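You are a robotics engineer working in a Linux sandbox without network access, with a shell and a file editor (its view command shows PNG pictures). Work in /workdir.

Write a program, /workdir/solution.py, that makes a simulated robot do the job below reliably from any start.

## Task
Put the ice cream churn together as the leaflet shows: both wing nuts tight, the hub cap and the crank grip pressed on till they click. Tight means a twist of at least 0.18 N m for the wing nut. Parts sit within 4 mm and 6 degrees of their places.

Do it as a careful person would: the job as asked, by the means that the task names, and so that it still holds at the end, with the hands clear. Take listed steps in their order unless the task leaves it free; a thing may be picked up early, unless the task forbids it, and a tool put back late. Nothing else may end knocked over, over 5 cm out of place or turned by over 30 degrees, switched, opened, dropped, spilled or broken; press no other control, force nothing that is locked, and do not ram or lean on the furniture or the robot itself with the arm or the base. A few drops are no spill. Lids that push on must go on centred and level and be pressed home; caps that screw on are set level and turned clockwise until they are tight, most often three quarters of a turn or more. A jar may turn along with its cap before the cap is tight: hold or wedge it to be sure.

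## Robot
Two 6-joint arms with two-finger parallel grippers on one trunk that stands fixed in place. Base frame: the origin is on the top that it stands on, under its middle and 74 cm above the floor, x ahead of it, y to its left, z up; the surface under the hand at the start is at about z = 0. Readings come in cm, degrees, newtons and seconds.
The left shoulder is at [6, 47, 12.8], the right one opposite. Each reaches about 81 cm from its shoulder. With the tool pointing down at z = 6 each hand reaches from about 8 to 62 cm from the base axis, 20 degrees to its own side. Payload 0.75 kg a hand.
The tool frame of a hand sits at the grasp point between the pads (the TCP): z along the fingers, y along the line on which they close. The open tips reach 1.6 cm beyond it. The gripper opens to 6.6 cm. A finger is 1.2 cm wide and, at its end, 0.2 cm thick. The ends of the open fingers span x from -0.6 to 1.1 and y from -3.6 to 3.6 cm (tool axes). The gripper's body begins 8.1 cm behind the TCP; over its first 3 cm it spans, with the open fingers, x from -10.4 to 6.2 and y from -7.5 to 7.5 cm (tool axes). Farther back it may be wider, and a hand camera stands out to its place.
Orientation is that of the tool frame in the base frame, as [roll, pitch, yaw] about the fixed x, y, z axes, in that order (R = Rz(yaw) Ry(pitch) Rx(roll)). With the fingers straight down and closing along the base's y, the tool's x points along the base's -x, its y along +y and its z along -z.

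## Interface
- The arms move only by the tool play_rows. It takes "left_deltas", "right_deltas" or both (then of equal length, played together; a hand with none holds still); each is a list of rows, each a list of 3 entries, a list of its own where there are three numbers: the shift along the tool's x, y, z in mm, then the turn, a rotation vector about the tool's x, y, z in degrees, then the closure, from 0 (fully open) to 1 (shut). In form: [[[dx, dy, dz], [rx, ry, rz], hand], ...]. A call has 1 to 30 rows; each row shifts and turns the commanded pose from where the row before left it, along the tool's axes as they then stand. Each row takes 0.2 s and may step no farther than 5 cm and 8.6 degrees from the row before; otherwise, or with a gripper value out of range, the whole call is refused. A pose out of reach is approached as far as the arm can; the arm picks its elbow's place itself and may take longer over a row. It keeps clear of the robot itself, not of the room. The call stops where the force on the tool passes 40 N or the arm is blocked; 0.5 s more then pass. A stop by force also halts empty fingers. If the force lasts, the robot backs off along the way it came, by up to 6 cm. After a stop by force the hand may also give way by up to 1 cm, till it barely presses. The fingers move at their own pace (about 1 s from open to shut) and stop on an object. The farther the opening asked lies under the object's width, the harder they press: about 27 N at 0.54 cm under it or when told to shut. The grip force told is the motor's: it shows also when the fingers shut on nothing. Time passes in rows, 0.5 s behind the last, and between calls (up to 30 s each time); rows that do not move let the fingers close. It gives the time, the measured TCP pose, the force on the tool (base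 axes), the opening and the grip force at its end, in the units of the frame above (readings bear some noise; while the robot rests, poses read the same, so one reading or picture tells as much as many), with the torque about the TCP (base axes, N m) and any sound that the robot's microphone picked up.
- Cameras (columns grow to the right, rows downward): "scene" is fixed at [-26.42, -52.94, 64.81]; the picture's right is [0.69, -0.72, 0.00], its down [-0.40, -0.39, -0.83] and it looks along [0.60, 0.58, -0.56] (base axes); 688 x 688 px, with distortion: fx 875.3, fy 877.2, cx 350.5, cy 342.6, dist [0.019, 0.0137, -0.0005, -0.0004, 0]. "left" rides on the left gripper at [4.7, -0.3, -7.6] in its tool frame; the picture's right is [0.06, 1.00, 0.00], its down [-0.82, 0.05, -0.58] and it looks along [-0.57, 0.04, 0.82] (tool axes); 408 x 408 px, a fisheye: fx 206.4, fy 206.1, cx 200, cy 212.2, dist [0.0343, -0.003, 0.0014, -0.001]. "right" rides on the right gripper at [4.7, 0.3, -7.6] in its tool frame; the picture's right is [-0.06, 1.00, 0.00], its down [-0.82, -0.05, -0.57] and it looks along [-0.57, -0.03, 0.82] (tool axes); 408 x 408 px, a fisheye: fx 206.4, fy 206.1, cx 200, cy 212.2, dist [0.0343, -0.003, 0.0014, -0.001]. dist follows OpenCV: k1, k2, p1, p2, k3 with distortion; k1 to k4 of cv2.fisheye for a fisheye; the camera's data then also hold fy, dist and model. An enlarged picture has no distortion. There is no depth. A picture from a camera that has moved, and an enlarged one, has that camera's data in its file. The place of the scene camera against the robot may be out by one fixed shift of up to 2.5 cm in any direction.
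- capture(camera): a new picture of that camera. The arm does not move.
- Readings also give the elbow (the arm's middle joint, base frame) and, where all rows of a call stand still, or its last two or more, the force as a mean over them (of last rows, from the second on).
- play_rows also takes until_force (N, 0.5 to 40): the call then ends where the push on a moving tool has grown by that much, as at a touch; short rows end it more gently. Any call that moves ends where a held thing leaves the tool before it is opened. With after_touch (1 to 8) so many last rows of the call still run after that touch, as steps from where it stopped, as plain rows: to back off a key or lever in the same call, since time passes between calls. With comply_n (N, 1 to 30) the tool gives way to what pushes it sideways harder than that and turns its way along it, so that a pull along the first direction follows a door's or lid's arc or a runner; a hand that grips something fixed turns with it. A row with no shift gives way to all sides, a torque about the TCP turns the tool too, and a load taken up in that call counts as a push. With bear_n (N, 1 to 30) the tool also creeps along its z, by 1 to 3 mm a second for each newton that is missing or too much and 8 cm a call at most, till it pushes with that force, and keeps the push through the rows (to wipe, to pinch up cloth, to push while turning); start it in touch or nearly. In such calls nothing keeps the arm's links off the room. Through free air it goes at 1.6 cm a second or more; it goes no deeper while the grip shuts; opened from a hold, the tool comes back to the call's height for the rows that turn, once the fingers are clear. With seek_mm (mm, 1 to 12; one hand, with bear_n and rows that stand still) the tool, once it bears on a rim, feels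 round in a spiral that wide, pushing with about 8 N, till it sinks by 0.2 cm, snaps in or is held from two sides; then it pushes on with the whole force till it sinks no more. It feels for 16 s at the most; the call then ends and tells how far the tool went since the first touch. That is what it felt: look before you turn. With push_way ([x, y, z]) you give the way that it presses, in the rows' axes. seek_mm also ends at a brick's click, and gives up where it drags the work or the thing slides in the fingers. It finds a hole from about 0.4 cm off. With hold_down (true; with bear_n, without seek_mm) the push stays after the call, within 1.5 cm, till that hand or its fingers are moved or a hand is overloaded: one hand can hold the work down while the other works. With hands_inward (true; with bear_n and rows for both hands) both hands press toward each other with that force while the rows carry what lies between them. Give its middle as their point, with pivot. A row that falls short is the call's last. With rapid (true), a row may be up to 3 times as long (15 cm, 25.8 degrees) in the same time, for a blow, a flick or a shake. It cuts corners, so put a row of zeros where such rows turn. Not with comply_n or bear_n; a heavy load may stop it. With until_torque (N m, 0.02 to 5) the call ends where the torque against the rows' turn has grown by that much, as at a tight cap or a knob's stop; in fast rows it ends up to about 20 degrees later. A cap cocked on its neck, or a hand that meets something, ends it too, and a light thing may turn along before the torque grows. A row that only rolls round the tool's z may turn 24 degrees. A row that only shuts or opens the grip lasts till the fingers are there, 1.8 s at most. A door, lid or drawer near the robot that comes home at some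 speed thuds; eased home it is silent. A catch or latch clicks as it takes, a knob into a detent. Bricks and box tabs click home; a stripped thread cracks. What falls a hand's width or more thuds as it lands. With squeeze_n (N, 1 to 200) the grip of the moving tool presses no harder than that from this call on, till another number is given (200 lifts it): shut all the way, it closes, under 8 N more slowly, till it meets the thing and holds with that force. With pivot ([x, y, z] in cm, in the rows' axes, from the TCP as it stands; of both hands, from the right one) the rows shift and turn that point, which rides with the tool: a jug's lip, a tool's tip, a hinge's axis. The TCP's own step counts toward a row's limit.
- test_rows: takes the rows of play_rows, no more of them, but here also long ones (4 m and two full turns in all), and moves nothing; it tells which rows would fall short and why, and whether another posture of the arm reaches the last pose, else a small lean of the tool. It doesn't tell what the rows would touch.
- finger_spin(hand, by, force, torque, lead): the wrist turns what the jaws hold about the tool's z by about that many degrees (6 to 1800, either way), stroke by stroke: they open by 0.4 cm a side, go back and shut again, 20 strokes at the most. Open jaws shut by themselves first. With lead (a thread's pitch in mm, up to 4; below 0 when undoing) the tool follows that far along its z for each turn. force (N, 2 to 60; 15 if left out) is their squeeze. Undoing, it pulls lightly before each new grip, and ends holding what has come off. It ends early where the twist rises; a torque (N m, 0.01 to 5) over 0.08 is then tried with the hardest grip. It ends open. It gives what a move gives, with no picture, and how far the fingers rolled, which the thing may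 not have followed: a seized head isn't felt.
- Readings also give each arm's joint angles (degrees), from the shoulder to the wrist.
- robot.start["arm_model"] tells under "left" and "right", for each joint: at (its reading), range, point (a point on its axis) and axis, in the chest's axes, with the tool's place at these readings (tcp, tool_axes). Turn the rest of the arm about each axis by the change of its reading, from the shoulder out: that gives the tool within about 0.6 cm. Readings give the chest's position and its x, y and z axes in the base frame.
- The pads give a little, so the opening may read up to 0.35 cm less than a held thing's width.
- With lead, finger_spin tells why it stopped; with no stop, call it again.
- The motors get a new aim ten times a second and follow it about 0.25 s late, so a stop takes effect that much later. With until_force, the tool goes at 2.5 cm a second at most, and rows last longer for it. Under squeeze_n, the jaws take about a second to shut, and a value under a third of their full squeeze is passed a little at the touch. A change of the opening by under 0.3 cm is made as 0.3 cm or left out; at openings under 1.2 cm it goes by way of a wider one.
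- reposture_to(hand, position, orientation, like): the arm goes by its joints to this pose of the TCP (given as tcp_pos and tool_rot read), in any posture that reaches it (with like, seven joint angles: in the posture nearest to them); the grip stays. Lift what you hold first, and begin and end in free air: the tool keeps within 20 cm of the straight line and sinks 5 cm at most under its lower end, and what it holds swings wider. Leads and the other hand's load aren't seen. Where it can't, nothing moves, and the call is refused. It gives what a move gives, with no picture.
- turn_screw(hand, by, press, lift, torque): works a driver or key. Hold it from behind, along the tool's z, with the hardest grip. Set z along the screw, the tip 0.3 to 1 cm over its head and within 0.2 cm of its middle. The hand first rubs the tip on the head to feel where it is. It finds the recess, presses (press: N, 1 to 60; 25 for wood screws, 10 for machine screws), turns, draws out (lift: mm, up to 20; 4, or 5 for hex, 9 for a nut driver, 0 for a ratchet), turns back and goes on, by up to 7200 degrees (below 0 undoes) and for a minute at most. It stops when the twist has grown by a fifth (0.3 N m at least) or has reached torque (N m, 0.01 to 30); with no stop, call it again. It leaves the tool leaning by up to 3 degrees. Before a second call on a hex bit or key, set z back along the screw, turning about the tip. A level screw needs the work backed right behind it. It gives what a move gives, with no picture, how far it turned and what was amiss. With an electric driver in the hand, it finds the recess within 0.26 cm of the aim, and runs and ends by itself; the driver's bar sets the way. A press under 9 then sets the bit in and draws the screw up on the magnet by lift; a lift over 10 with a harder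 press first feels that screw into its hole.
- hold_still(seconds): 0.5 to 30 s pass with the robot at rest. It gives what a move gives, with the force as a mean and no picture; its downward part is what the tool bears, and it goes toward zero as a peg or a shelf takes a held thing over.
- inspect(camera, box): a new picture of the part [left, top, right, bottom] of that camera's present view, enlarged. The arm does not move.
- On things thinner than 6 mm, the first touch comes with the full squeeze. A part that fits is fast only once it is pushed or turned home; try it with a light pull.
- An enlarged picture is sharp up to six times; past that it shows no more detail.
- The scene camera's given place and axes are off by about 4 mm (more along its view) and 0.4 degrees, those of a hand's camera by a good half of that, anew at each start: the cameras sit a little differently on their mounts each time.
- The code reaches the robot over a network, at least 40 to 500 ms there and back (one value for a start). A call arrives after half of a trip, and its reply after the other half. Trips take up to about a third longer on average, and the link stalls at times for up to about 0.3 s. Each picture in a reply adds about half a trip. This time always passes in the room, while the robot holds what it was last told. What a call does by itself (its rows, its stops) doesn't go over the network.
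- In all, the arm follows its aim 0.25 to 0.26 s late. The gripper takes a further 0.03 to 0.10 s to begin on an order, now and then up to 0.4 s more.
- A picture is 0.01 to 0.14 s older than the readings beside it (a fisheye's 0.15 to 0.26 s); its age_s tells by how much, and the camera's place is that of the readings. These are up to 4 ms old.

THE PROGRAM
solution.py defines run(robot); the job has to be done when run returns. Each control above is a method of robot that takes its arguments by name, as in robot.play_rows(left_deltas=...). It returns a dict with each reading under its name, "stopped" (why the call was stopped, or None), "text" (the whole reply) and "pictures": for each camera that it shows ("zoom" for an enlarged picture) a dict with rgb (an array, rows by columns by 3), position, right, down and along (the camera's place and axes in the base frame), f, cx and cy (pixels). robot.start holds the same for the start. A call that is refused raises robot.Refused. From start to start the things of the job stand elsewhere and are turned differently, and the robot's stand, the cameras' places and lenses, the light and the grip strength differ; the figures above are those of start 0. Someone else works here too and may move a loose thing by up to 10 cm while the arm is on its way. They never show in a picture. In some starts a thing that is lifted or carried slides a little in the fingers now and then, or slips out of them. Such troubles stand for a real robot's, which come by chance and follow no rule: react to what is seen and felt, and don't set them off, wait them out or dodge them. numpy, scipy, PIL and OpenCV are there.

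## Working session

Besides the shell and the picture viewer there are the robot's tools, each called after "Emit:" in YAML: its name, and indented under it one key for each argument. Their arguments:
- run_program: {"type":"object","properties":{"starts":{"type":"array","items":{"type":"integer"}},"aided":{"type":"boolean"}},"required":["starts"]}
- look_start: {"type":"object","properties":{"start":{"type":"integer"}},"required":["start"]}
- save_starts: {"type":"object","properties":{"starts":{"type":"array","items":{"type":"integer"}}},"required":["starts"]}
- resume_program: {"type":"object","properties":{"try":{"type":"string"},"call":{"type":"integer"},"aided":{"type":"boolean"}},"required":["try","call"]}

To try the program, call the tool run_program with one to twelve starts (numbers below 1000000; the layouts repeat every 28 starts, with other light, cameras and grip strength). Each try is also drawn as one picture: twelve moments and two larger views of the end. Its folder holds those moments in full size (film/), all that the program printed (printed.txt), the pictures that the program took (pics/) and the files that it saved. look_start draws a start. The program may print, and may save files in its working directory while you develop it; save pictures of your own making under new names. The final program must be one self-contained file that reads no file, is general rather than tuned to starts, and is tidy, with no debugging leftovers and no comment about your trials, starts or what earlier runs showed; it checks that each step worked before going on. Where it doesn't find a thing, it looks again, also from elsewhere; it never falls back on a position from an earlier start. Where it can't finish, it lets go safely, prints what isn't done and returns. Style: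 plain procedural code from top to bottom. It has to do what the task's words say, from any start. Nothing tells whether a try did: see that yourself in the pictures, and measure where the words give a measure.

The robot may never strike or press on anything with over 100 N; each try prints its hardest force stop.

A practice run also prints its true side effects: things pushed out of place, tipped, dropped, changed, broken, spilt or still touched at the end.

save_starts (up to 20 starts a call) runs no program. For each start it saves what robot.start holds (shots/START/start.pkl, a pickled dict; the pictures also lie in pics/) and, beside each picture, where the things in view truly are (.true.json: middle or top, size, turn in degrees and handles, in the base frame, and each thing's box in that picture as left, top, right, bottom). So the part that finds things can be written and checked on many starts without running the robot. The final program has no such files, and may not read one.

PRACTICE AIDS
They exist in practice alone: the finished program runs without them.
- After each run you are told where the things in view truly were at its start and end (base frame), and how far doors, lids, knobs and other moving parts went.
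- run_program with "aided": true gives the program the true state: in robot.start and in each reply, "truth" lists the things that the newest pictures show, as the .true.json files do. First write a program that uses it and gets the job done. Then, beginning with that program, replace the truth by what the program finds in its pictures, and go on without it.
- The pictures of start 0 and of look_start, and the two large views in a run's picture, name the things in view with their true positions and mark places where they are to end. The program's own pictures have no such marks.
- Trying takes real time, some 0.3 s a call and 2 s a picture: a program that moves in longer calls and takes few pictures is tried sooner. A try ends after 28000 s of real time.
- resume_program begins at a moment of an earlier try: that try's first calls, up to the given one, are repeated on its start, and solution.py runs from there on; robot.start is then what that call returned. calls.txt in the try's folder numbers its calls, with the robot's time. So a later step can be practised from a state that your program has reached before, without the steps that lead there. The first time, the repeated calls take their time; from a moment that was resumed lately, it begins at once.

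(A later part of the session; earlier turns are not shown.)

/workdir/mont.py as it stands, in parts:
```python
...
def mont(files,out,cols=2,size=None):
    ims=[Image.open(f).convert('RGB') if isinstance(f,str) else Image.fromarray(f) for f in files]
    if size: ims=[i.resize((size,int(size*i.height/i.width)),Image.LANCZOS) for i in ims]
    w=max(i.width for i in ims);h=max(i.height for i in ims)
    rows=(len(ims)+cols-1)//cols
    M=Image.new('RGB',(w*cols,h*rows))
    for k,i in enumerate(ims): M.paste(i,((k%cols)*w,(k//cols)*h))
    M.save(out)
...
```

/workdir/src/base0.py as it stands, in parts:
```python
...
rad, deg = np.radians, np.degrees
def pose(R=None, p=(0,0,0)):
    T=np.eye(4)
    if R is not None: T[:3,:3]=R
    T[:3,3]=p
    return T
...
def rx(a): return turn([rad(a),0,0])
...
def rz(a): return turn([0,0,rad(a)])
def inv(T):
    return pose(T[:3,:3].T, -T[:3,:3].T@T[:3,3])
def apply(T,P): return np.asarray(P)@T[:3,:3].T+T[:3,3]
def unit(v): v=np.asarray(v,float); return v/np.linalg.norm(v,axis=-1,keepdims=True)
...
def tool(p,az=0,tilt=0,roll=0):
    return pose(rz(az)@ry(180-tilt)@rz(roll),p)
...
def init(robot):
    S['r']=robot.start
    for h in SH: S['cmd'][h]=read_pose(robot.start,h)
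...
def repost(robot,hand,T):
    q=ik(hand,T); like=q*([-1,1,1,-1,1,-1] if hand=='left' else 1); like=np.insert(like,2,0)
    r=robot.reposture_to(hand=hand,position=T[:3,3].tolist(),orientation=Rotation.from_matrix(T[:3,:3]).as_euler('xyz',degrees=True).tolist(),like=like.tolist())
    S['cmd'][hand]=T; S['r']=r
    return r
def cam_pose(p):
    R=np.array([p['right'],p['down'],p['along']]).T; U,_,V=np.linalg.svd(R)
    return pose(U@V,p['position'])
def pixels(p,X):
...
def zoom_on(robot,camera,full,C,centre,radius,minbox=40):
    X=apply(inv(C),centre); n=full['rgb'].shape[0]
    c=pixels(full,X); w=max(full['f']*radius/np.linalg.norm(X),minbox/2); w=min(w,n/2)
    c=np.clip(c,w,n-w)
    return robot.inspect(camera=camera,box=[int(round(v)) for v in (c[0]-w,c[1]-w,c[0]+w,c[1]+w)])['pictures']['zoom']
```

View /workdir/pics/a.png

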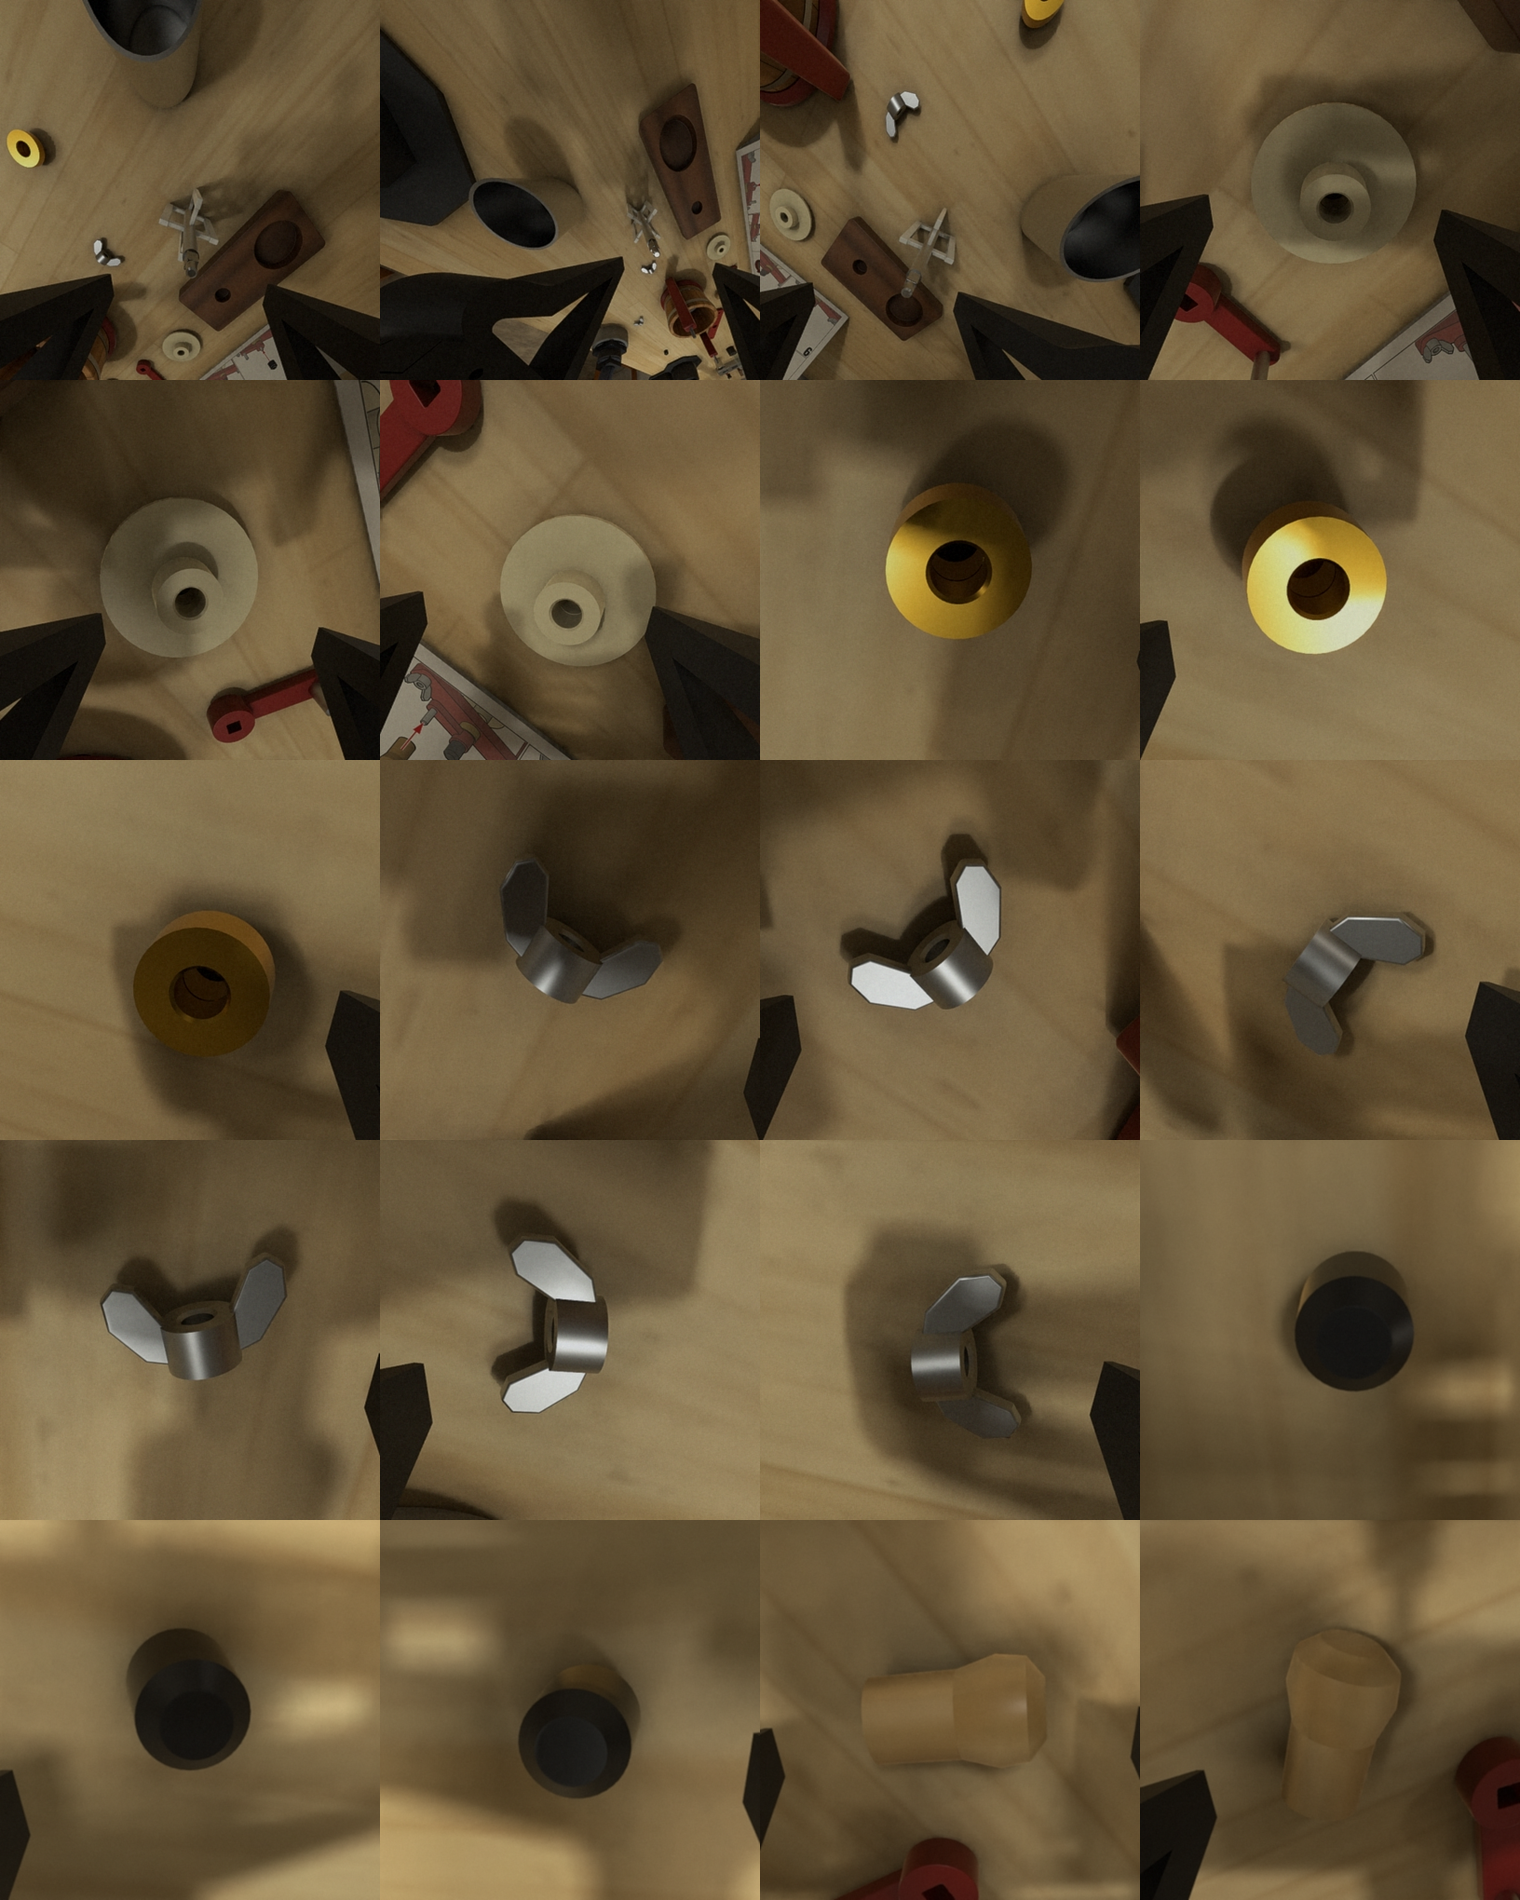

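```bash
cd /workdir; R=runs/009_start17; python3 -c "
import pickle,mont
d=pickle.load(open('$R/data.pkl','rb'))
mont.mont([d[1][2]['rgb'],d[3][2]['rgb'],d[5][2]['rgb'],d[12][4]['rgb'],d[15][2]['rgb'],d[30][2]['rgb']],'pics/a.png',3,560)
"
```

```text
(no output)
```

View /workdir/pics/a.png

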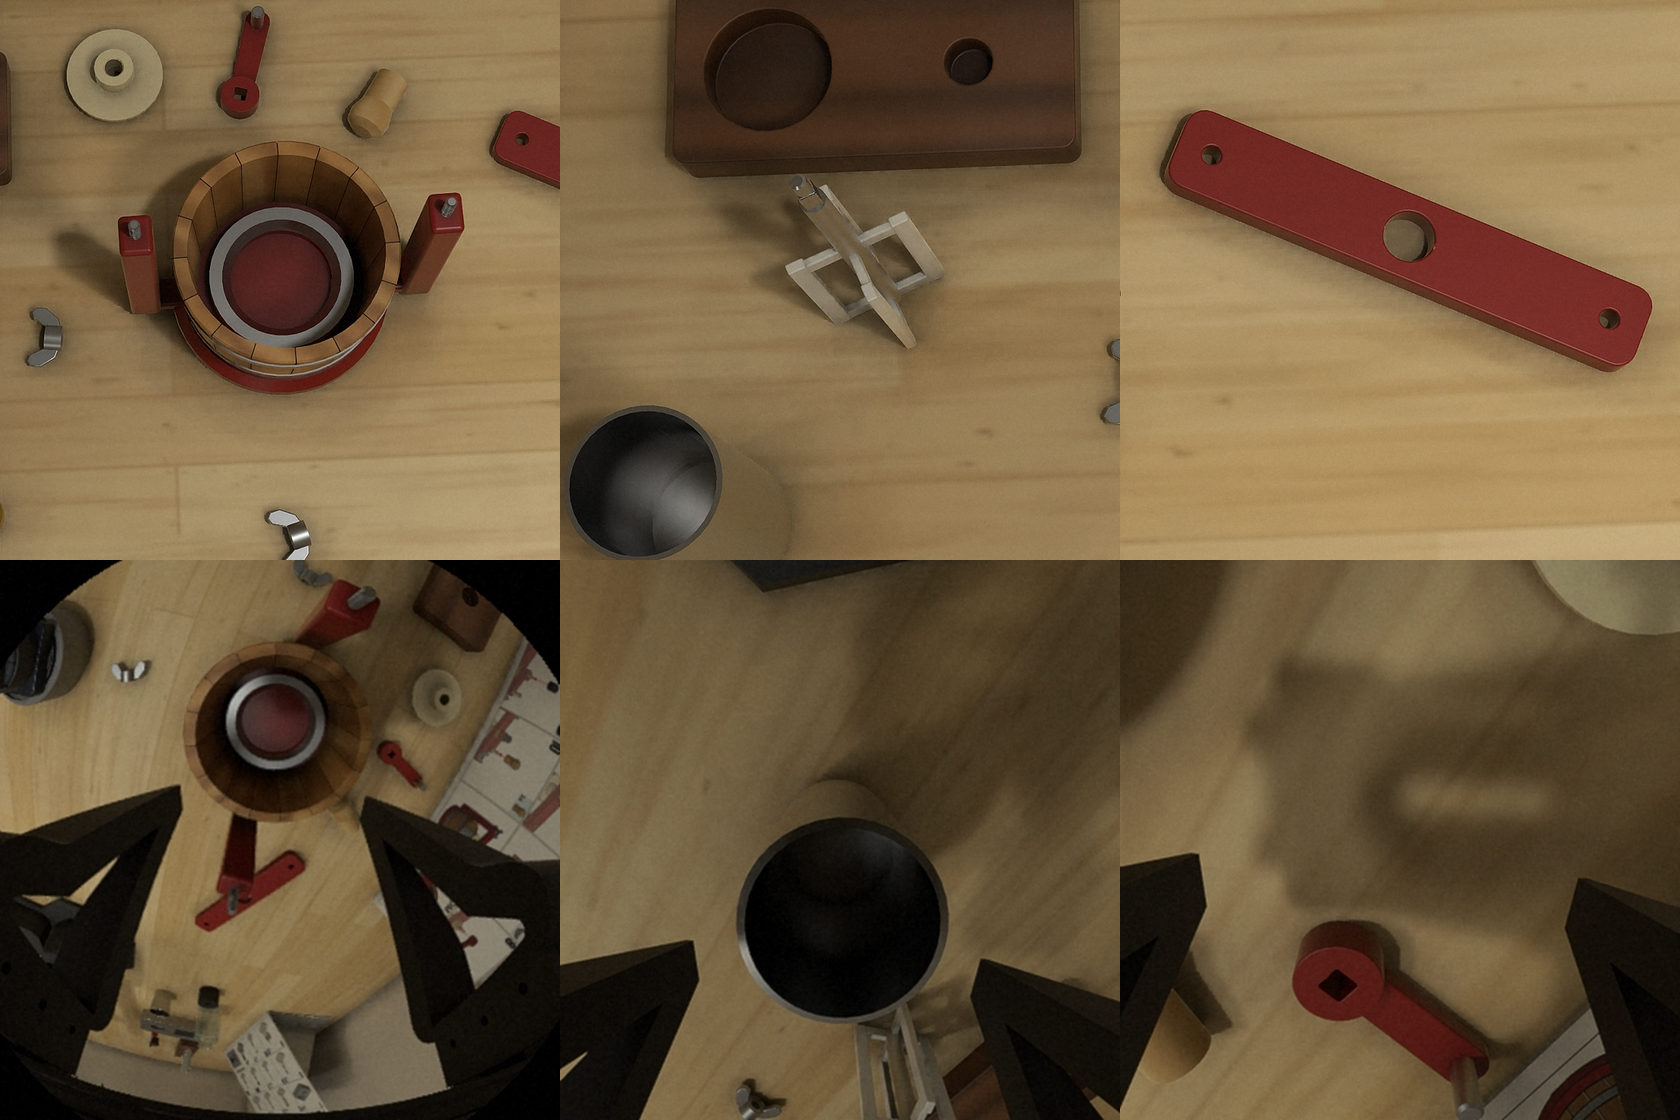

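```bash
cd /workdir; cat > src/vis0.py <<'EOF'
from base0 import *
def loft(rings, hides=True, drawn=True):
    V=np.array(rings,float); k,n=V.shape[:2]
    a=np.arange(k*n).reshape(k,n); b=np.roll(a,-1,1); f=a[:-1]
    quads=np.stack([a[:-1],b[:-1],b[1:],a[1:]],-1).reshape(-1,4)
    edges=np.vstack([np.stack([a[1:-1],b[1:-1],f[:-1],f[1:]],-1).reshape(-1,4),
                     np.stack([a[:-1],a[1:],f,np.roll(f,1,1)],-1).reshape(-1,4)])
    return dict(V=V.reshape(-1,3),quads=quads,edges=edges[:len(edges)*drawn],hides=np.full(len(quads),hides))
def circle(r,n=32,x=0.0,y=0.0,phase=0.0):
    t=(np.arange(n)+phase)*2*np.pi/n
    r=r*(1+(np.pi/n)**2/3)
    return np.stack([x+r*np.cos(t),y+r*np.sin(t)],1)
def slab(hx,hy,r=0.0,x=0.0,y=0.0):
    m=6 if r else 1
    t=np.concatenate([np.linspace(0,np.pi/2,m)+i*np.pi/2 for i in range(4)])
    s=np.repeat([[1,1],[-1,1],[-1,-1],[1,-1]],m,0)
    return s*[hx-r,hy-r]+r*np.stack([np.cos(t),np.sin(t)],1)+[x,y]
def at(outline,z): return np.column_stack([outline,np.full(len(outline),z)])
def lathe(profile,n=32,x=0.0,y=0.0,**k):
    return loft([at(circle(max(r,1e-3),n,x,y),z) for r,z in profile],**k)
def prism(o,z0,z1,**k):
    o=np.asarray(o,float); c=o.mean(0); m=c+(o-c)*1e-3
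    return loft([at(m,z0),at(o,z0),at(o,z1),at(m,z1)],**k)
def hole(o,z0,z1):
    c=o.mean(0); w=c+(o-c)*1.05
    return loft([at(w,z1),at(o,z1),at(o,z0),at(w,z0)],hides=False)
def moved(piece,T): return dict(piece,V=apply(T,piece['V']))
def solid(*pieces):
    V,Q,E,H=[],[],[],[]; nv=nf=0
    for p in pieces:
        V.append(p['V']); Q.append(p['quads']+nv); E.append(p['edges']+[nv,nv,nf,nf]); H.append(p['hides'])
        nv+=len(p['V']); nf+=len(p['quads'])
    V,Q,E,H=np.vstack(V),np.vstack(Q),np.vstack(E),np.concatenate(H)
    N=unit(np.cross(V[Q[:,2]]-V[Q[:,0]],V[Q[:,3]]-V[Q[:,1]])+1e-15)
    sharp=(N[E[:,2]]*N[E[:,3]]).sum(1)<np.cos(rad(24))
    return dict(V=V,quads=Q,edges=E,hides=H,N=N,D=(N*V[Q].mean(1)).sum(1),sharp=sharp)
def hidden(P,blockers):
    """P in camera frame; blockers: list of (shape, pose in camera frame)"""
    out=np.zeros(len(P),bool)
    if not len(P): return out
    u=(P[:,:2]/np.maximum(P[:,2:],1e-3)).astype(np.float32); lo,hi=u.min(0),u.max(0)
    for s,T in blockers:
        eye=inv(T)[:3,3]; f=np.flatnonzero(s['hides']&(s['N']@eye>s['D']))
        Q=apply(T,s['V'])[s['quads'][f]]
        w=(Q[...,:2]/np.maximum(Q[...,2:],1e-3)).astype(np.float32); a,b=w.min(1),w.max(1)
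        k=(a<=hi).all(1)&(b>=lo).all(1)&(Q[...,2].max(1)>0); Q,a,b,f=Q[k],a[k],b[k],f[k]
        i,j=np.nonzero((u[:,:1]>=a[:,0])&(u[:,:1]<=b[:,0])&(u[:,1:]>=a[:,1])&(u[:,1:]<=b[:,1]))
        if not len(i): continue
        side=np.cross(Q,np.roll(Q,-1,1)); n=s['N'][f]@T[:3,:3].T; d=(n*Q[:,0]).sum(1)
        inside=(np.einsum('nkc,nc->nk',side[j],P[i])<=0).all(1)
        out[i[inside&((n[j]*P[i]).sum(1)-d[j]<-0.004)]]=True
    return out
def outline(s,T,pic,others=(),gap=4.0,most=400,margin=3):
    """visible edge samples: model points, model tangents, edge ids and fractions"""
    eye=inv(T)[:3,3]; E=s['edges']; front=s['N']@eye>s['D']; fa,fb=front[E[:,2]],front[E[:,3]]
    e=np.flatnonzero((fa!=fb)|(s['sharp']&fa&fb))
    A,B=s['V'][E[e,0]],s['V'][E[e,1]]; XA,XB=apply(T,A),apply(T,B)
    k=(XA[:,2]>0.5)&(XB[:,2]>0.5); e,A,B=e[k],A[k],B[k]
    L=np.minimum(np.linalg.norm(pixels(pic,XA[k])-pixels(pic,XB[k]),axis=1),1500); cum=np.cumsum(L)
    if not len(e): return np.zeros((0,3)),np.zeros((0,3)),e,e
    t=np.arange(gap/2,cum[-1],max(gap,cum[-1]/(6*most))); i=np.searchsorted(cum,t); fr=1-(cum[i]-t)/L[i]
    P=A[i]+(B[i]-A[i])*fr[:,None]; D=unit(B[i]-A[i]+1e-12); e=e[i]
    u=pixels(pic,apply(T,P)); n=pic['rgb'].shape[0]
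    k=np.flatnonzero((u>margin).all(1)&(u<n-1-margin).all(1))
    if pic.get('model')=='fisheye': k=k[np.hypot(u[k,0]-pic['cx'],u[k,1]-pic['cy'])<1.1*pic['f']]
    lift=unit(s['N'][E[e[k],2]]+s['N'][E[e[k],3]]+1e-9)*0.004
    k=k[~hidden(apply(T,P[k]+lift),[(s,T),*others])]
    if len(k)>most: k=k[np.linspace(0,len(k)-1,most).astype(int)]
    return P[k],D[k],e[k],fr[k]
def tones(pic):
    if 'tones' not in pic:
        L=np.log(cv2.GaussianBlur(pic['rgb'].astype(np.float32),(0,0),0.7)+14)
        m=L.mean(2); c=cv2.GaussianBlur(L-m[...,None],(0,0),0.6)
        pic['tones']=np.dstack([m,1.5*(c[...,0]-c[...,1]),1.2*(c[...,0]+c[...,1]-2*c[...,2])/2]).astype(np.float32)
    return pic['tones']
def across(pic,X,D):
    u=pixels(pic,X); t=unit(pixels(pic,X+D*0.01)-u+1e-12)
    return u,t,t[:,::-1]*[1,-1]
def steps(pic,u,t,n,reach,keep=4):
    """sharp tone steps along each normal: offsets and strengths"""
    s=np.arange(-reach-3,reach+3.1,0.5); w=np.array([-3,-1.5,0,1.5,3])
    g=(u[:,None,None]+n[:,None,None]*s[None,None,:,None]+t[:,None,None]*w[None,:,None,None]).astype(np.float32)
    g=g.reshape(len(u),-1,2)
    p=cv2.remap(tones(pic),g[...,0],g[...,1],cv2.INTER_LINEAR,borderMode=cv2.BORDER_REPLICATE).reshape(len(u),len(w),len(s),3).mean(1)
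    d=p[:,3:]-p[:,:-3]; s=(s[3:]+s[:-3])/2
    m=np.linalg.norm(d,axis=2)
    soft=np.minimum(cv2.blur(m,(21,1),borderType=cv2.BORDER_REPLICATE),0.04)
    c,l,r=m[:,1:-1],m[:,:-2],m[:,2:]
    val=np.where((c>l)&(c>=r),np.maximum(c-soft[:,1:-1]-0.006,0),0)
    off=s[1:-1]+0.25*(l-r)/np.minimum(l+r-2*c,-1e-9)*(val>0)
    k=np.argsort(-val,1)[:,:keep]
    val=np.take_along_axis(val,k,1)
    return np.take_along_axis(off,k,1),val/(val+0.04)
def match(off,val,pred,sigma):
    """soft choice among the steps near the predicted offsets: residual and weight"""
    d=off-pred[:,None]; w=val**2*np.exp(-0.5*(d/sigma)**2); W=w.sum(1)
    return (w*d).sum(1)/(W+1e-12),W/(W+0.15)
def jacobian(pic,X,n):
    return np.stack([((pixels(pic,X+e*1e-3)-pixels(pic,X-e*1e-3))*n).sum(1)/2e-3 for e in np.eye(3)],1)
def draw(pic,items,scale=1,others=()):
    im=cv2.resize(np.clip(255*(pic['rgb']/255.)**0.7,0,255).astype(np.uint8),None,fx=scale,fy=scale,interpolation=cv2.INTER_CUBIC)
    for k,(s,T) in enumerate(items):
        P=outline(s,T,pic,[x for j,x in enumerate(items) if j!=k]+list(others),gap=4/scale,most=3000)[0]
        for u in pixels(pic,apply(T,P)):
            x,y=np.round((u+0.5)*scale-0.5).astype(int); im[y:y+1,x:x+1]=[(0,255,0),(0,255,255),(255,255,0),(255,0,255)][k%4]
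    return im
EOF
cat > src/shapes0.py <<'EOF'
from vis0 import *
DIM=dict(
 tub=dict(rb=6.6,hb=1.2,r0=5.7,ro=6.35,ri=5.55,h=9.4,ch=0.2,px=8.0,pa=1.1,pb=1.2,ph=15.6,rs=0.3,hs=17.6,so=4.3,si=3.5,sh=3.2),
 can=dict(r=2.95,ri=2.75,h=11.6),
 dasher=dict(rs=0.5,h1=15.6,sq=0.35,h2=17.0,rp=0.27,h=18.0,ro=2.55,ri=2.0,t=0.15,hp=8.2,ha=8.0,hb=7.4,hc=0.6),
 lid=dict(r0=2.7,z0=0.5,r=3.0,z1=0.9,rh=1.1,h=2.3,ri=0.55),
 bridge=dict(a=9.6,b=1.7,r=0.8,h=1.2,px=8.0,rs=0.38,rc=0.9),
 bush=dict(r0=0.85,z0=1.1,r=1.33,h=2.1,ri=0.55),
 crank=dict(r=1.2,h=1.4,sq=0.38,b=0.7,ha=0.8,L=5.2,rp=0.36,hp=2.8,z0=0.0),
 nut=dict(r=0.8,h=1.0,ri=0.32,t=0.15,x0=0.75,z0=0.15,x1=1.2,z1=0.3,x2=1.75,z2=1.1,x3=1.8,z3=1.7,x4=1.55,z4=2.0,x5=1.25,z5=1.9,x6=0.65,z6=1.0),
 cap=dict(r=0.95,z1=1.35,rt=0.62,h=1.7),
 grip=dict(r0=1.0,r1=1.05,z1=2.1,r2=1.3,z2=3.1,r3=1.25,z3=3.7,r4=0.7,h=4.1,ri=0.38),
)
def make(name,d=None):
    class P: pass
    p=P(); p.__dict__.update(d or DIM[name])
    if name=='tub':
        return solid(lathe([(0,0),(p.rb,0),(p.rb,p.hb),(p.r0,p.hb),(p.ro,p.h-p.ch),(p.ro-p.ch,p.h),(p.ri,p.h),(4.9,p.hb),(0,p.hb)],48),
          lathe([(p.so,1.2),(p.so,p.sh),(p.si,p.sh),(p.si-0.3,1.2)],32),
          *[prism(slab(p.pa,p.pb,0.2,s*p.px),0,p.ph) for s in(1,-1)],
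          *[lathe([(p.rs,p.ph),(p.rs,p.hs-0.15),(p.rs-0.12,p.hs),(0,p.hs)],16,s*p.px) for s in(1,-1)])
    if name=='can': return solid(lathe([(0,0),(p.r,0),(p.r,p.h),(p.ri,p.h),(p.ri,0.3),(0,0.3)],48))
    if name=='dasher':
        ps=[lathe([(0,0),(p.rs,0),(p.rs,p.h1),(0,p.h1)],24),prism(slab(p.sq,p.sq),p.h1,p.h2),lathe([(p.rp,p.h2),(p.rp,p.h-0.1),(p.rp-0.08,p.h),(0,p.h)],16)]
        for a in range(4):
            T=pose(rz(90*a))
            ps+=[moved(prism(slab((p.ro-p.ri)/2,p.t,0,(p.ro+p.ri)/2),0,p.hp),T)]
            ps+=[moved(prism(slab((p.ri-0.4)/2,p.t,0,(p.ri+0.4)/2),z0,z1),T) for z0,z1 in((0,p.hc),(p.hb,p.ha))]
        return solid(*ps)
    if name=='lid': return solid(lathe([(p.ri,0.1),(p.ri,0),(p.r0,0),(p.r0,p.z0),(p.r,p.z0),(p.r,p.z1),(p.rh,p.z1),(p.rh,p.h),(p.ri,p.h),(p.ri,0.1)],40))
    if name=='bridge': return solid(prism(slab(p.a,p.b,p.r),0,p.h),hole(circle(p.rc),0,p.h),*[hole(circle(p.rs,24,s*p.px),0,p.h) for s in(1,-1)])
    if name=='bush': return solid(lathe([(p.ri,0.1),(p.ri,0),(p.r0,0),(p.r0,p.z0),(p.r,p.z0),(p.r,p.h),(p.ri,p.h),(p.ri,0.1)]))
    if name=='crank': return solid(lathe([(0,0),(p.r,0),(p.r,p.h),(0,p.h)]),hole(slab(p.sq,p.sq),0,p.h),
        prism(slab((p.L+p.b)/2,p.b,p.b-0.001,(p.L+p.b)/2),p.z0,p.ha),lathe([(p.rp,p.ha),(p.rp,p.hp-0.08),(p.rp-0.08,p.hp),(0,p.hp)],24,p.L))
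    if name=='nut':
        o=[(getattr(p,f'x{i}'),getattr(p,f'z{i}')) for i in range(7)]
        return solid(lathe([(p.ri,0.1),(p.ri,0),(p.r,0),(p.r,p.h),(p.ri,p.h),(p.ri,0.1)]),*[moved(prism(o,-p.t,p.t),pose(rz(a)@rx(90))) for a in(0,180)])
    if name=='cap': return solid(lathe([(0,0),(p.r,0),(p.r,p.z1),(p.rt,p.h),(0,p.h)]))
    if name=='grip': return solid(lathe([(0,1.5),(p.ri,1.5),(p.ri,0),(p.r0,0),(p.r1,p.z1),(p.r2,p.z2),(p.r3,p.z3),(p.r4,p.h),(0,p.h)]))
FULL={'churn tub':'tub','freezer can':'can','dasher':'dasher','can lid':'lid','churn bridge':'bridge','brass bush':'bush','churn crank':'crank','wing nut':'nut','hub cap':'cap','crank grip':'grip'}
EOF
cat > solution.py <<'EOF'
import sys; sys.path.insert(0,'/workdir/src')
from base0 import *
NAMES=('churn tub','freezer can','dasher','can lid','churn bridge','brass bush','churn crank','wing nut','hub cap','crank grip')
def run(robot):
    sys.stdout=open('log.txt','w',buffering=1)
    init(robot)
    out=[]
    repost(robot,'right',tool([10,-80,25],-83))
    repost(robot,'left',tool([10,80,25],83))
    r=robot.capture(camera='scene'); truth=[t for t in r['truth'] if t['name'] in NAMES]; full=r['pictures']['scene']
    out.append(('full',r['truth'],full,None))
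    for t in truth:
        p=zoom_on(robot,'scene',full,cam_pose(full),t['centre'],np.linalg.norm(t['size'])/2+1.0,100)
        out.append((t['name'],t,p,'scene'))
        if t['name']=='dasher':
            p=zoom_on(robot,'scene',full,cam_pose(full),np.array(t['centre'])+[0,0,7],3,100)
            out.append((t['name'],t,p,'scene'))
    pickle.dump(out,open('data.pkl','wb'))
EOF
```

```text
(no output)
```

Emit:
run_program:
  starts: [0,1,13,6]
  aided: true

```text
start 0: the program ran to its end; ended at 9 s after 15 calls; force stops 0; side effects: none; picture: runs/010_start0/film.png
truly, at the start (base frame, cm): churn tub middle [18.2, 3.6, 8.8], turned -101.0 degrees; freezer can middle [18.9, 22.7, 5.8], turned 106.0 degrees; dasher middle [21.3, 32.6, 9.0], turned 75.0 degrees; can lid middle [32.7, 47.0, 1.2], turned 127.0 degrees; churn bridge middle [30.9, -17.5, 0.6], turned -90.0 degrees; brass bush middle [42.4, -5.4, 1.1], turned 62.0 degrees; churn crank middle [34.3, 7.0, 1.4], turned -81.0 degrees; wing nut middle [10.4, -13.3, 0.8], turned 101.0 degrees; wing nut middle [29.9, -31.1, 0.8], turned -150.0 degrees; hub cap middle [46.0, -20.8, 0.9], turned 79.0 degrees; crank grip middle [30.8, -3.4, 1.2], turned 109.0 degrees; dasher block middle [36.8, 29.5, 1.2], turned -90.0 degrees; ice cream churn leaflet middle [56.8, 7.0, 13.3], turned -93.0 degrees; pump collar middle [32.8, -49.0, 1.7], turned -90.0 degrees
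truly, at the end (base frame, cm): churn tub middle [18.2, 3.6, 8.8], turned -101.0 degrees; freezer can middle [18.9, 22.7, 5.8], turned 106.0 degrees; dasher middle [21.3, 32.6, 9.0], turned 75.0 degrees; can lid middle [32.7, 47.0, 1.2], turned 127.0 degrees; churn bridge middle [30.9, -17.5, 0.6], turned -90.0 degrees; brass bush middle [42.4, -5.4, 1.1], turned 62.0 degrees; churn crank middle [34.3, 7.0, 1.4], turned -81.0 degrees; wing nut middle [10.4, -13.3, 0.8], turned 101.0 degrees; wing nut middle [29.9, -31.1, 0.8], turned -150.0 degrees; hub cap middle [46.0, -20.8, 0.9], turned 79.0 degrees; crank grip middle [30.8, -3.4, 1.2], turned 109.0 degrees; pump stand middle [27.3, -75.0, 1.5], turned -90.0 degrees; dosing cup middle [23.3, -56.0, 2.6], turned -90.0 degrees; drying block middle [34.8, -96.0, 1.7], turned -90.0 degrees; square pump jar middle [34.8, -58.0, 5.3], turned -84.0 degrees

start 1: the program ran to its end; ended at 8 s after 15 calls; force stops 0; side effects: none; picture: runs/010_start1/film.png
truly, at the start (base frame, cm): churn tub middle [30.8, 10.3, 8.8], turned -105.0 degrees; freezer can middle [19.1, 55.0, 5.8], turned 12.0 degrees; dasher middle [30.8, 26.4, 9.0], turned -61.0 degrees; can lid middle [16.5, 33.5, 1.2], turned 77.0 degrees; churn bridge middle [44.0, 11.4, 0.6], turned -86.0 degrees; brass bush middle [47.5, 7.9, 1.1], turned 93.0 degrees; churn crank middle [37.6, -8.3, 1.4], turned 114.0 degrees; wing nut middle [14.2, 13.7, 0.8], turned -101.0 degrees; wing nut middle [38.2, -24.8, 0.8], turned -106.0 degrees; hub cap middle [16.8, 8.1, 0.9], turned -15.0 degrees; crank grip middle [13.3, 2.5, 1.2], turned 110.0 degrees; dasher block middle [41.8, 39.5, 1.2], turned -90.0 degrees; pump collar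 middle [37.8, -39.0, 1.7], turned -90.0 degrees; ice cream churn leaflet middle [61.3, 14.9, 13.3], turned -87.0 degrees; dosing cup middle [28.3, -46.0, 2.6], turned -90.0 degrees; square pump jar middle [39.8, -48.0, 5.3], turned -84.0 degrees
truly, at the end (base frame, cm): churn tub middle [30.8, 10.3, 8.8], turned -105.0 degrees; freezer can middle [19.1, 55.0, 5.8], turned 12.0 degrees; dasher middle [30.8, 26.4, 9.0], turned -61.0 degrees; can lid middle [16.5, 33.5, 1.2], turned 77.0 degrees; churn bridge middle [44.0, 11.4, 0.6], turned -86.0 degrees; brass bush middle [47.5, 7.9, 1.1], turned 93.0 degrees; churn crank middle [37.6, -8.3, 1.4], turned 114.0 degrees; wing nut middle [14.2, 13.7, 0.8], turned -101.0 degrees; wing nut middle [38.2, -24.8, 0.8], turned -106.0 degrees; hub cap middle [16.8, 8.1, 0.9], turned -15.0 degrees; crank grip middle [13.3, 2.5, 1.2], turned 110.0 degrees; pump barrel middle [39.8, -79.0, 6.1], turned -90.0 degrees; pump stand middle [32.3, -65.0, 1.5], turned -90.0 degrees; drying block middle [39.8, -86.0, 1.7], turned -90.0 degrees; dosing cup middle [28.3, -46.0, 2.6], turned -90.0 degrees

start 13: the program ran to its end; ended at 10 s after 15 calls; force stops 0; side effects: none; picture: runs/010_start13/film.png
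truly, at the start (base frame, cm): churn tub middle [34.5, -0.7, 8.8], turned 174.0 degrees; freezer can middle [24.4, 39.9, 5.8], turned 51.0 degrees; dasher middle [22.7, 16.7, 9.0], turned -146.0 degrees; can lid middle [31.5, 16.5, 1.2], turned -108.0 degrees; churn bridge middle [29.1, -42.5, 0.6], turned 162.0 degrees; brass bush middle [28.2, 26.8, 1.1], turned -10.0 degrees; churn crank middle [41.3, -20.2, 1.4], turned 124.0 degrees; wing nut middle [36.2, -11.8, 0.8], turned 171.0 degrees; wing nut middle [19.6, -3.9, 0.8], turned -144.0 degrees; hub cap middle [17.0, -12.5, 0.9], turned 99.0 degrees; crank grip middle [12.0, -26.1, 1.2], turned -151.0 degrees; dasher block middle [41.8, 24.5, 1.2], turned -90.0 degrees; pump collar middle [37.8, -54.0, 1.7], turned -90.0 degrees; dosing cup middle [28.3, -61.0, 2.6], turned -90.0 degrees; square pump jar middle [39.8, -63.0, 5.3], turned -84.0 degrees
truly, at the end (base frame, cm): churn tub middle [34.5, -0.7, 8.8], turned 174.0 degrees; freezer can middle [24.4, 39.9, 5.8], turned 51.0 degrees; dasher middle [22.7, 16.7, 9.0], turned -146.0 degrees; can lid middle [31.5, 16.5, 1.2], turned -108.0 degrees; churn bridge middle [29.1, -42.5, 0.6], turned 162.0 degrees; brass bush middle [28.2, 26.8, 1.1], turned -10.0 degrees; churn crank middle [41.3, -20.2, 1.4], turned 124.0 degrees; wing nut middle [19.6, -3.9, 0.8], turned -144.0 degrees; hub cap middle [17.0, -12.5, 0.9], turned 99.0 degrees; crank grip middle [12.0, -26.1, 1.2], turned -151.0 degrees; pump stand middle [32.3, -80.0, 1.5], turned -90.0 degrees; dosing cup middle [28.3, -61.0, 2.6], turned -90.0 degrees; pump barrel middle [39.8, -94.0, 6.1], turned -90.0 degrees; square pump jar middle [39.8, -63.0, 5.3], turned -84.0 degrees; pump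 plunger middle [39.8, -103.5, 6.0], turned -90.0 degrees; drying block middle [39.8, -101.0, 1.7], turned -90.0 degrees

start 6: the program ran to its end; ended at 15 s after 15 calls; force stops 0; side effects: none; picture: runs/010_start6/film.png
truly, at the start (base frame, cm): churn tub middle [22.2, 3.7, 8.8], turned 173.0 degrees; freezer can middle [20.4, 36.8, 5.8], turned -116.0 degrees; dasher middle [29.6, 22.8, 9.0], turned 17.0 degrees; can lid middle [39.3, 8.1, 1.2], turned -177.0 degrees; churn bridge middle [43.7, -20.3, 0.6], turned -109.0 degrees; brass bush middle [41.9, 16.4, 1.1], turned -156.0 degrees; churn crank middle [29.2, -14.7, 1.4], turned 147.0 degrees; wing nut middle [21.7, 22.7, 0.8], turned 168.0 degrees; wing nut middle [19.6, -14.7, 0.8], turned 146.0 degrees; hub cap middle [20.2, -7.8, 0.9], turned 14.0 degrees; crank grip middle [44.0, -0.9, 1.2], turned -51.0 degrees; ice cream churn leaflet middle [61.0, 2.6, 13.3], turned -87.0 degrees; dasher block middle [41.8, 29.5, 1.2], turned -90.0 degrees; pump collar middle [37.8, -49.0, 1.7], turned -90.0 degrees; dosing cup middle [28.3, -56.0, 2.6], turned -90.0 degrees
truly, at the end (base frame, cm): churn tub middle [22.2, 3.7, 8.8], turned 173.0 degrees; freezer can middle [20.4, 36.8, 5.8], turned -116.0 degrees; dasher middle [29.6, 22.8, 9.0], turned 17.0 degrees; can lid middle [39.3, 8.1, 1.2], turned -177.0 degrees; churn bridge middle [43.7, -20.3, 0.6], turned -109.0 degrees; brass bush middle [41.9, 16.4, 1.1], turned -156.0 degrees; churn crank middle [29.2, -14.7, 1.4], turned 147.0 degrees; wing nut middle [21.7, 22.7, 0.8], turned 168.0 degrees; wing nut middle [19.6, -14.7, 0.8], turned 146.0 degrees; hub cap middle [20.2, -7.8, 0.9], turned 14.0 degrees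; crank grip middle [44.0, -0.9, 1.2], turned -51.0 degrees; pump stand middle [32.3, -75.0, 1.5], turned -90.0 degrees; pump barrel middle [39.8, -89.0, 6.1], turned -90.0 degrees; dosing cup middle [28.3, -56.0, 2.6], turned -90.0 degrees; drying block middle [39.8, -96.0, 1.7], turned -90.0 degrees; square pump jar middle [39.8, -58.0, 5.3], turned -84.0 degrees
```

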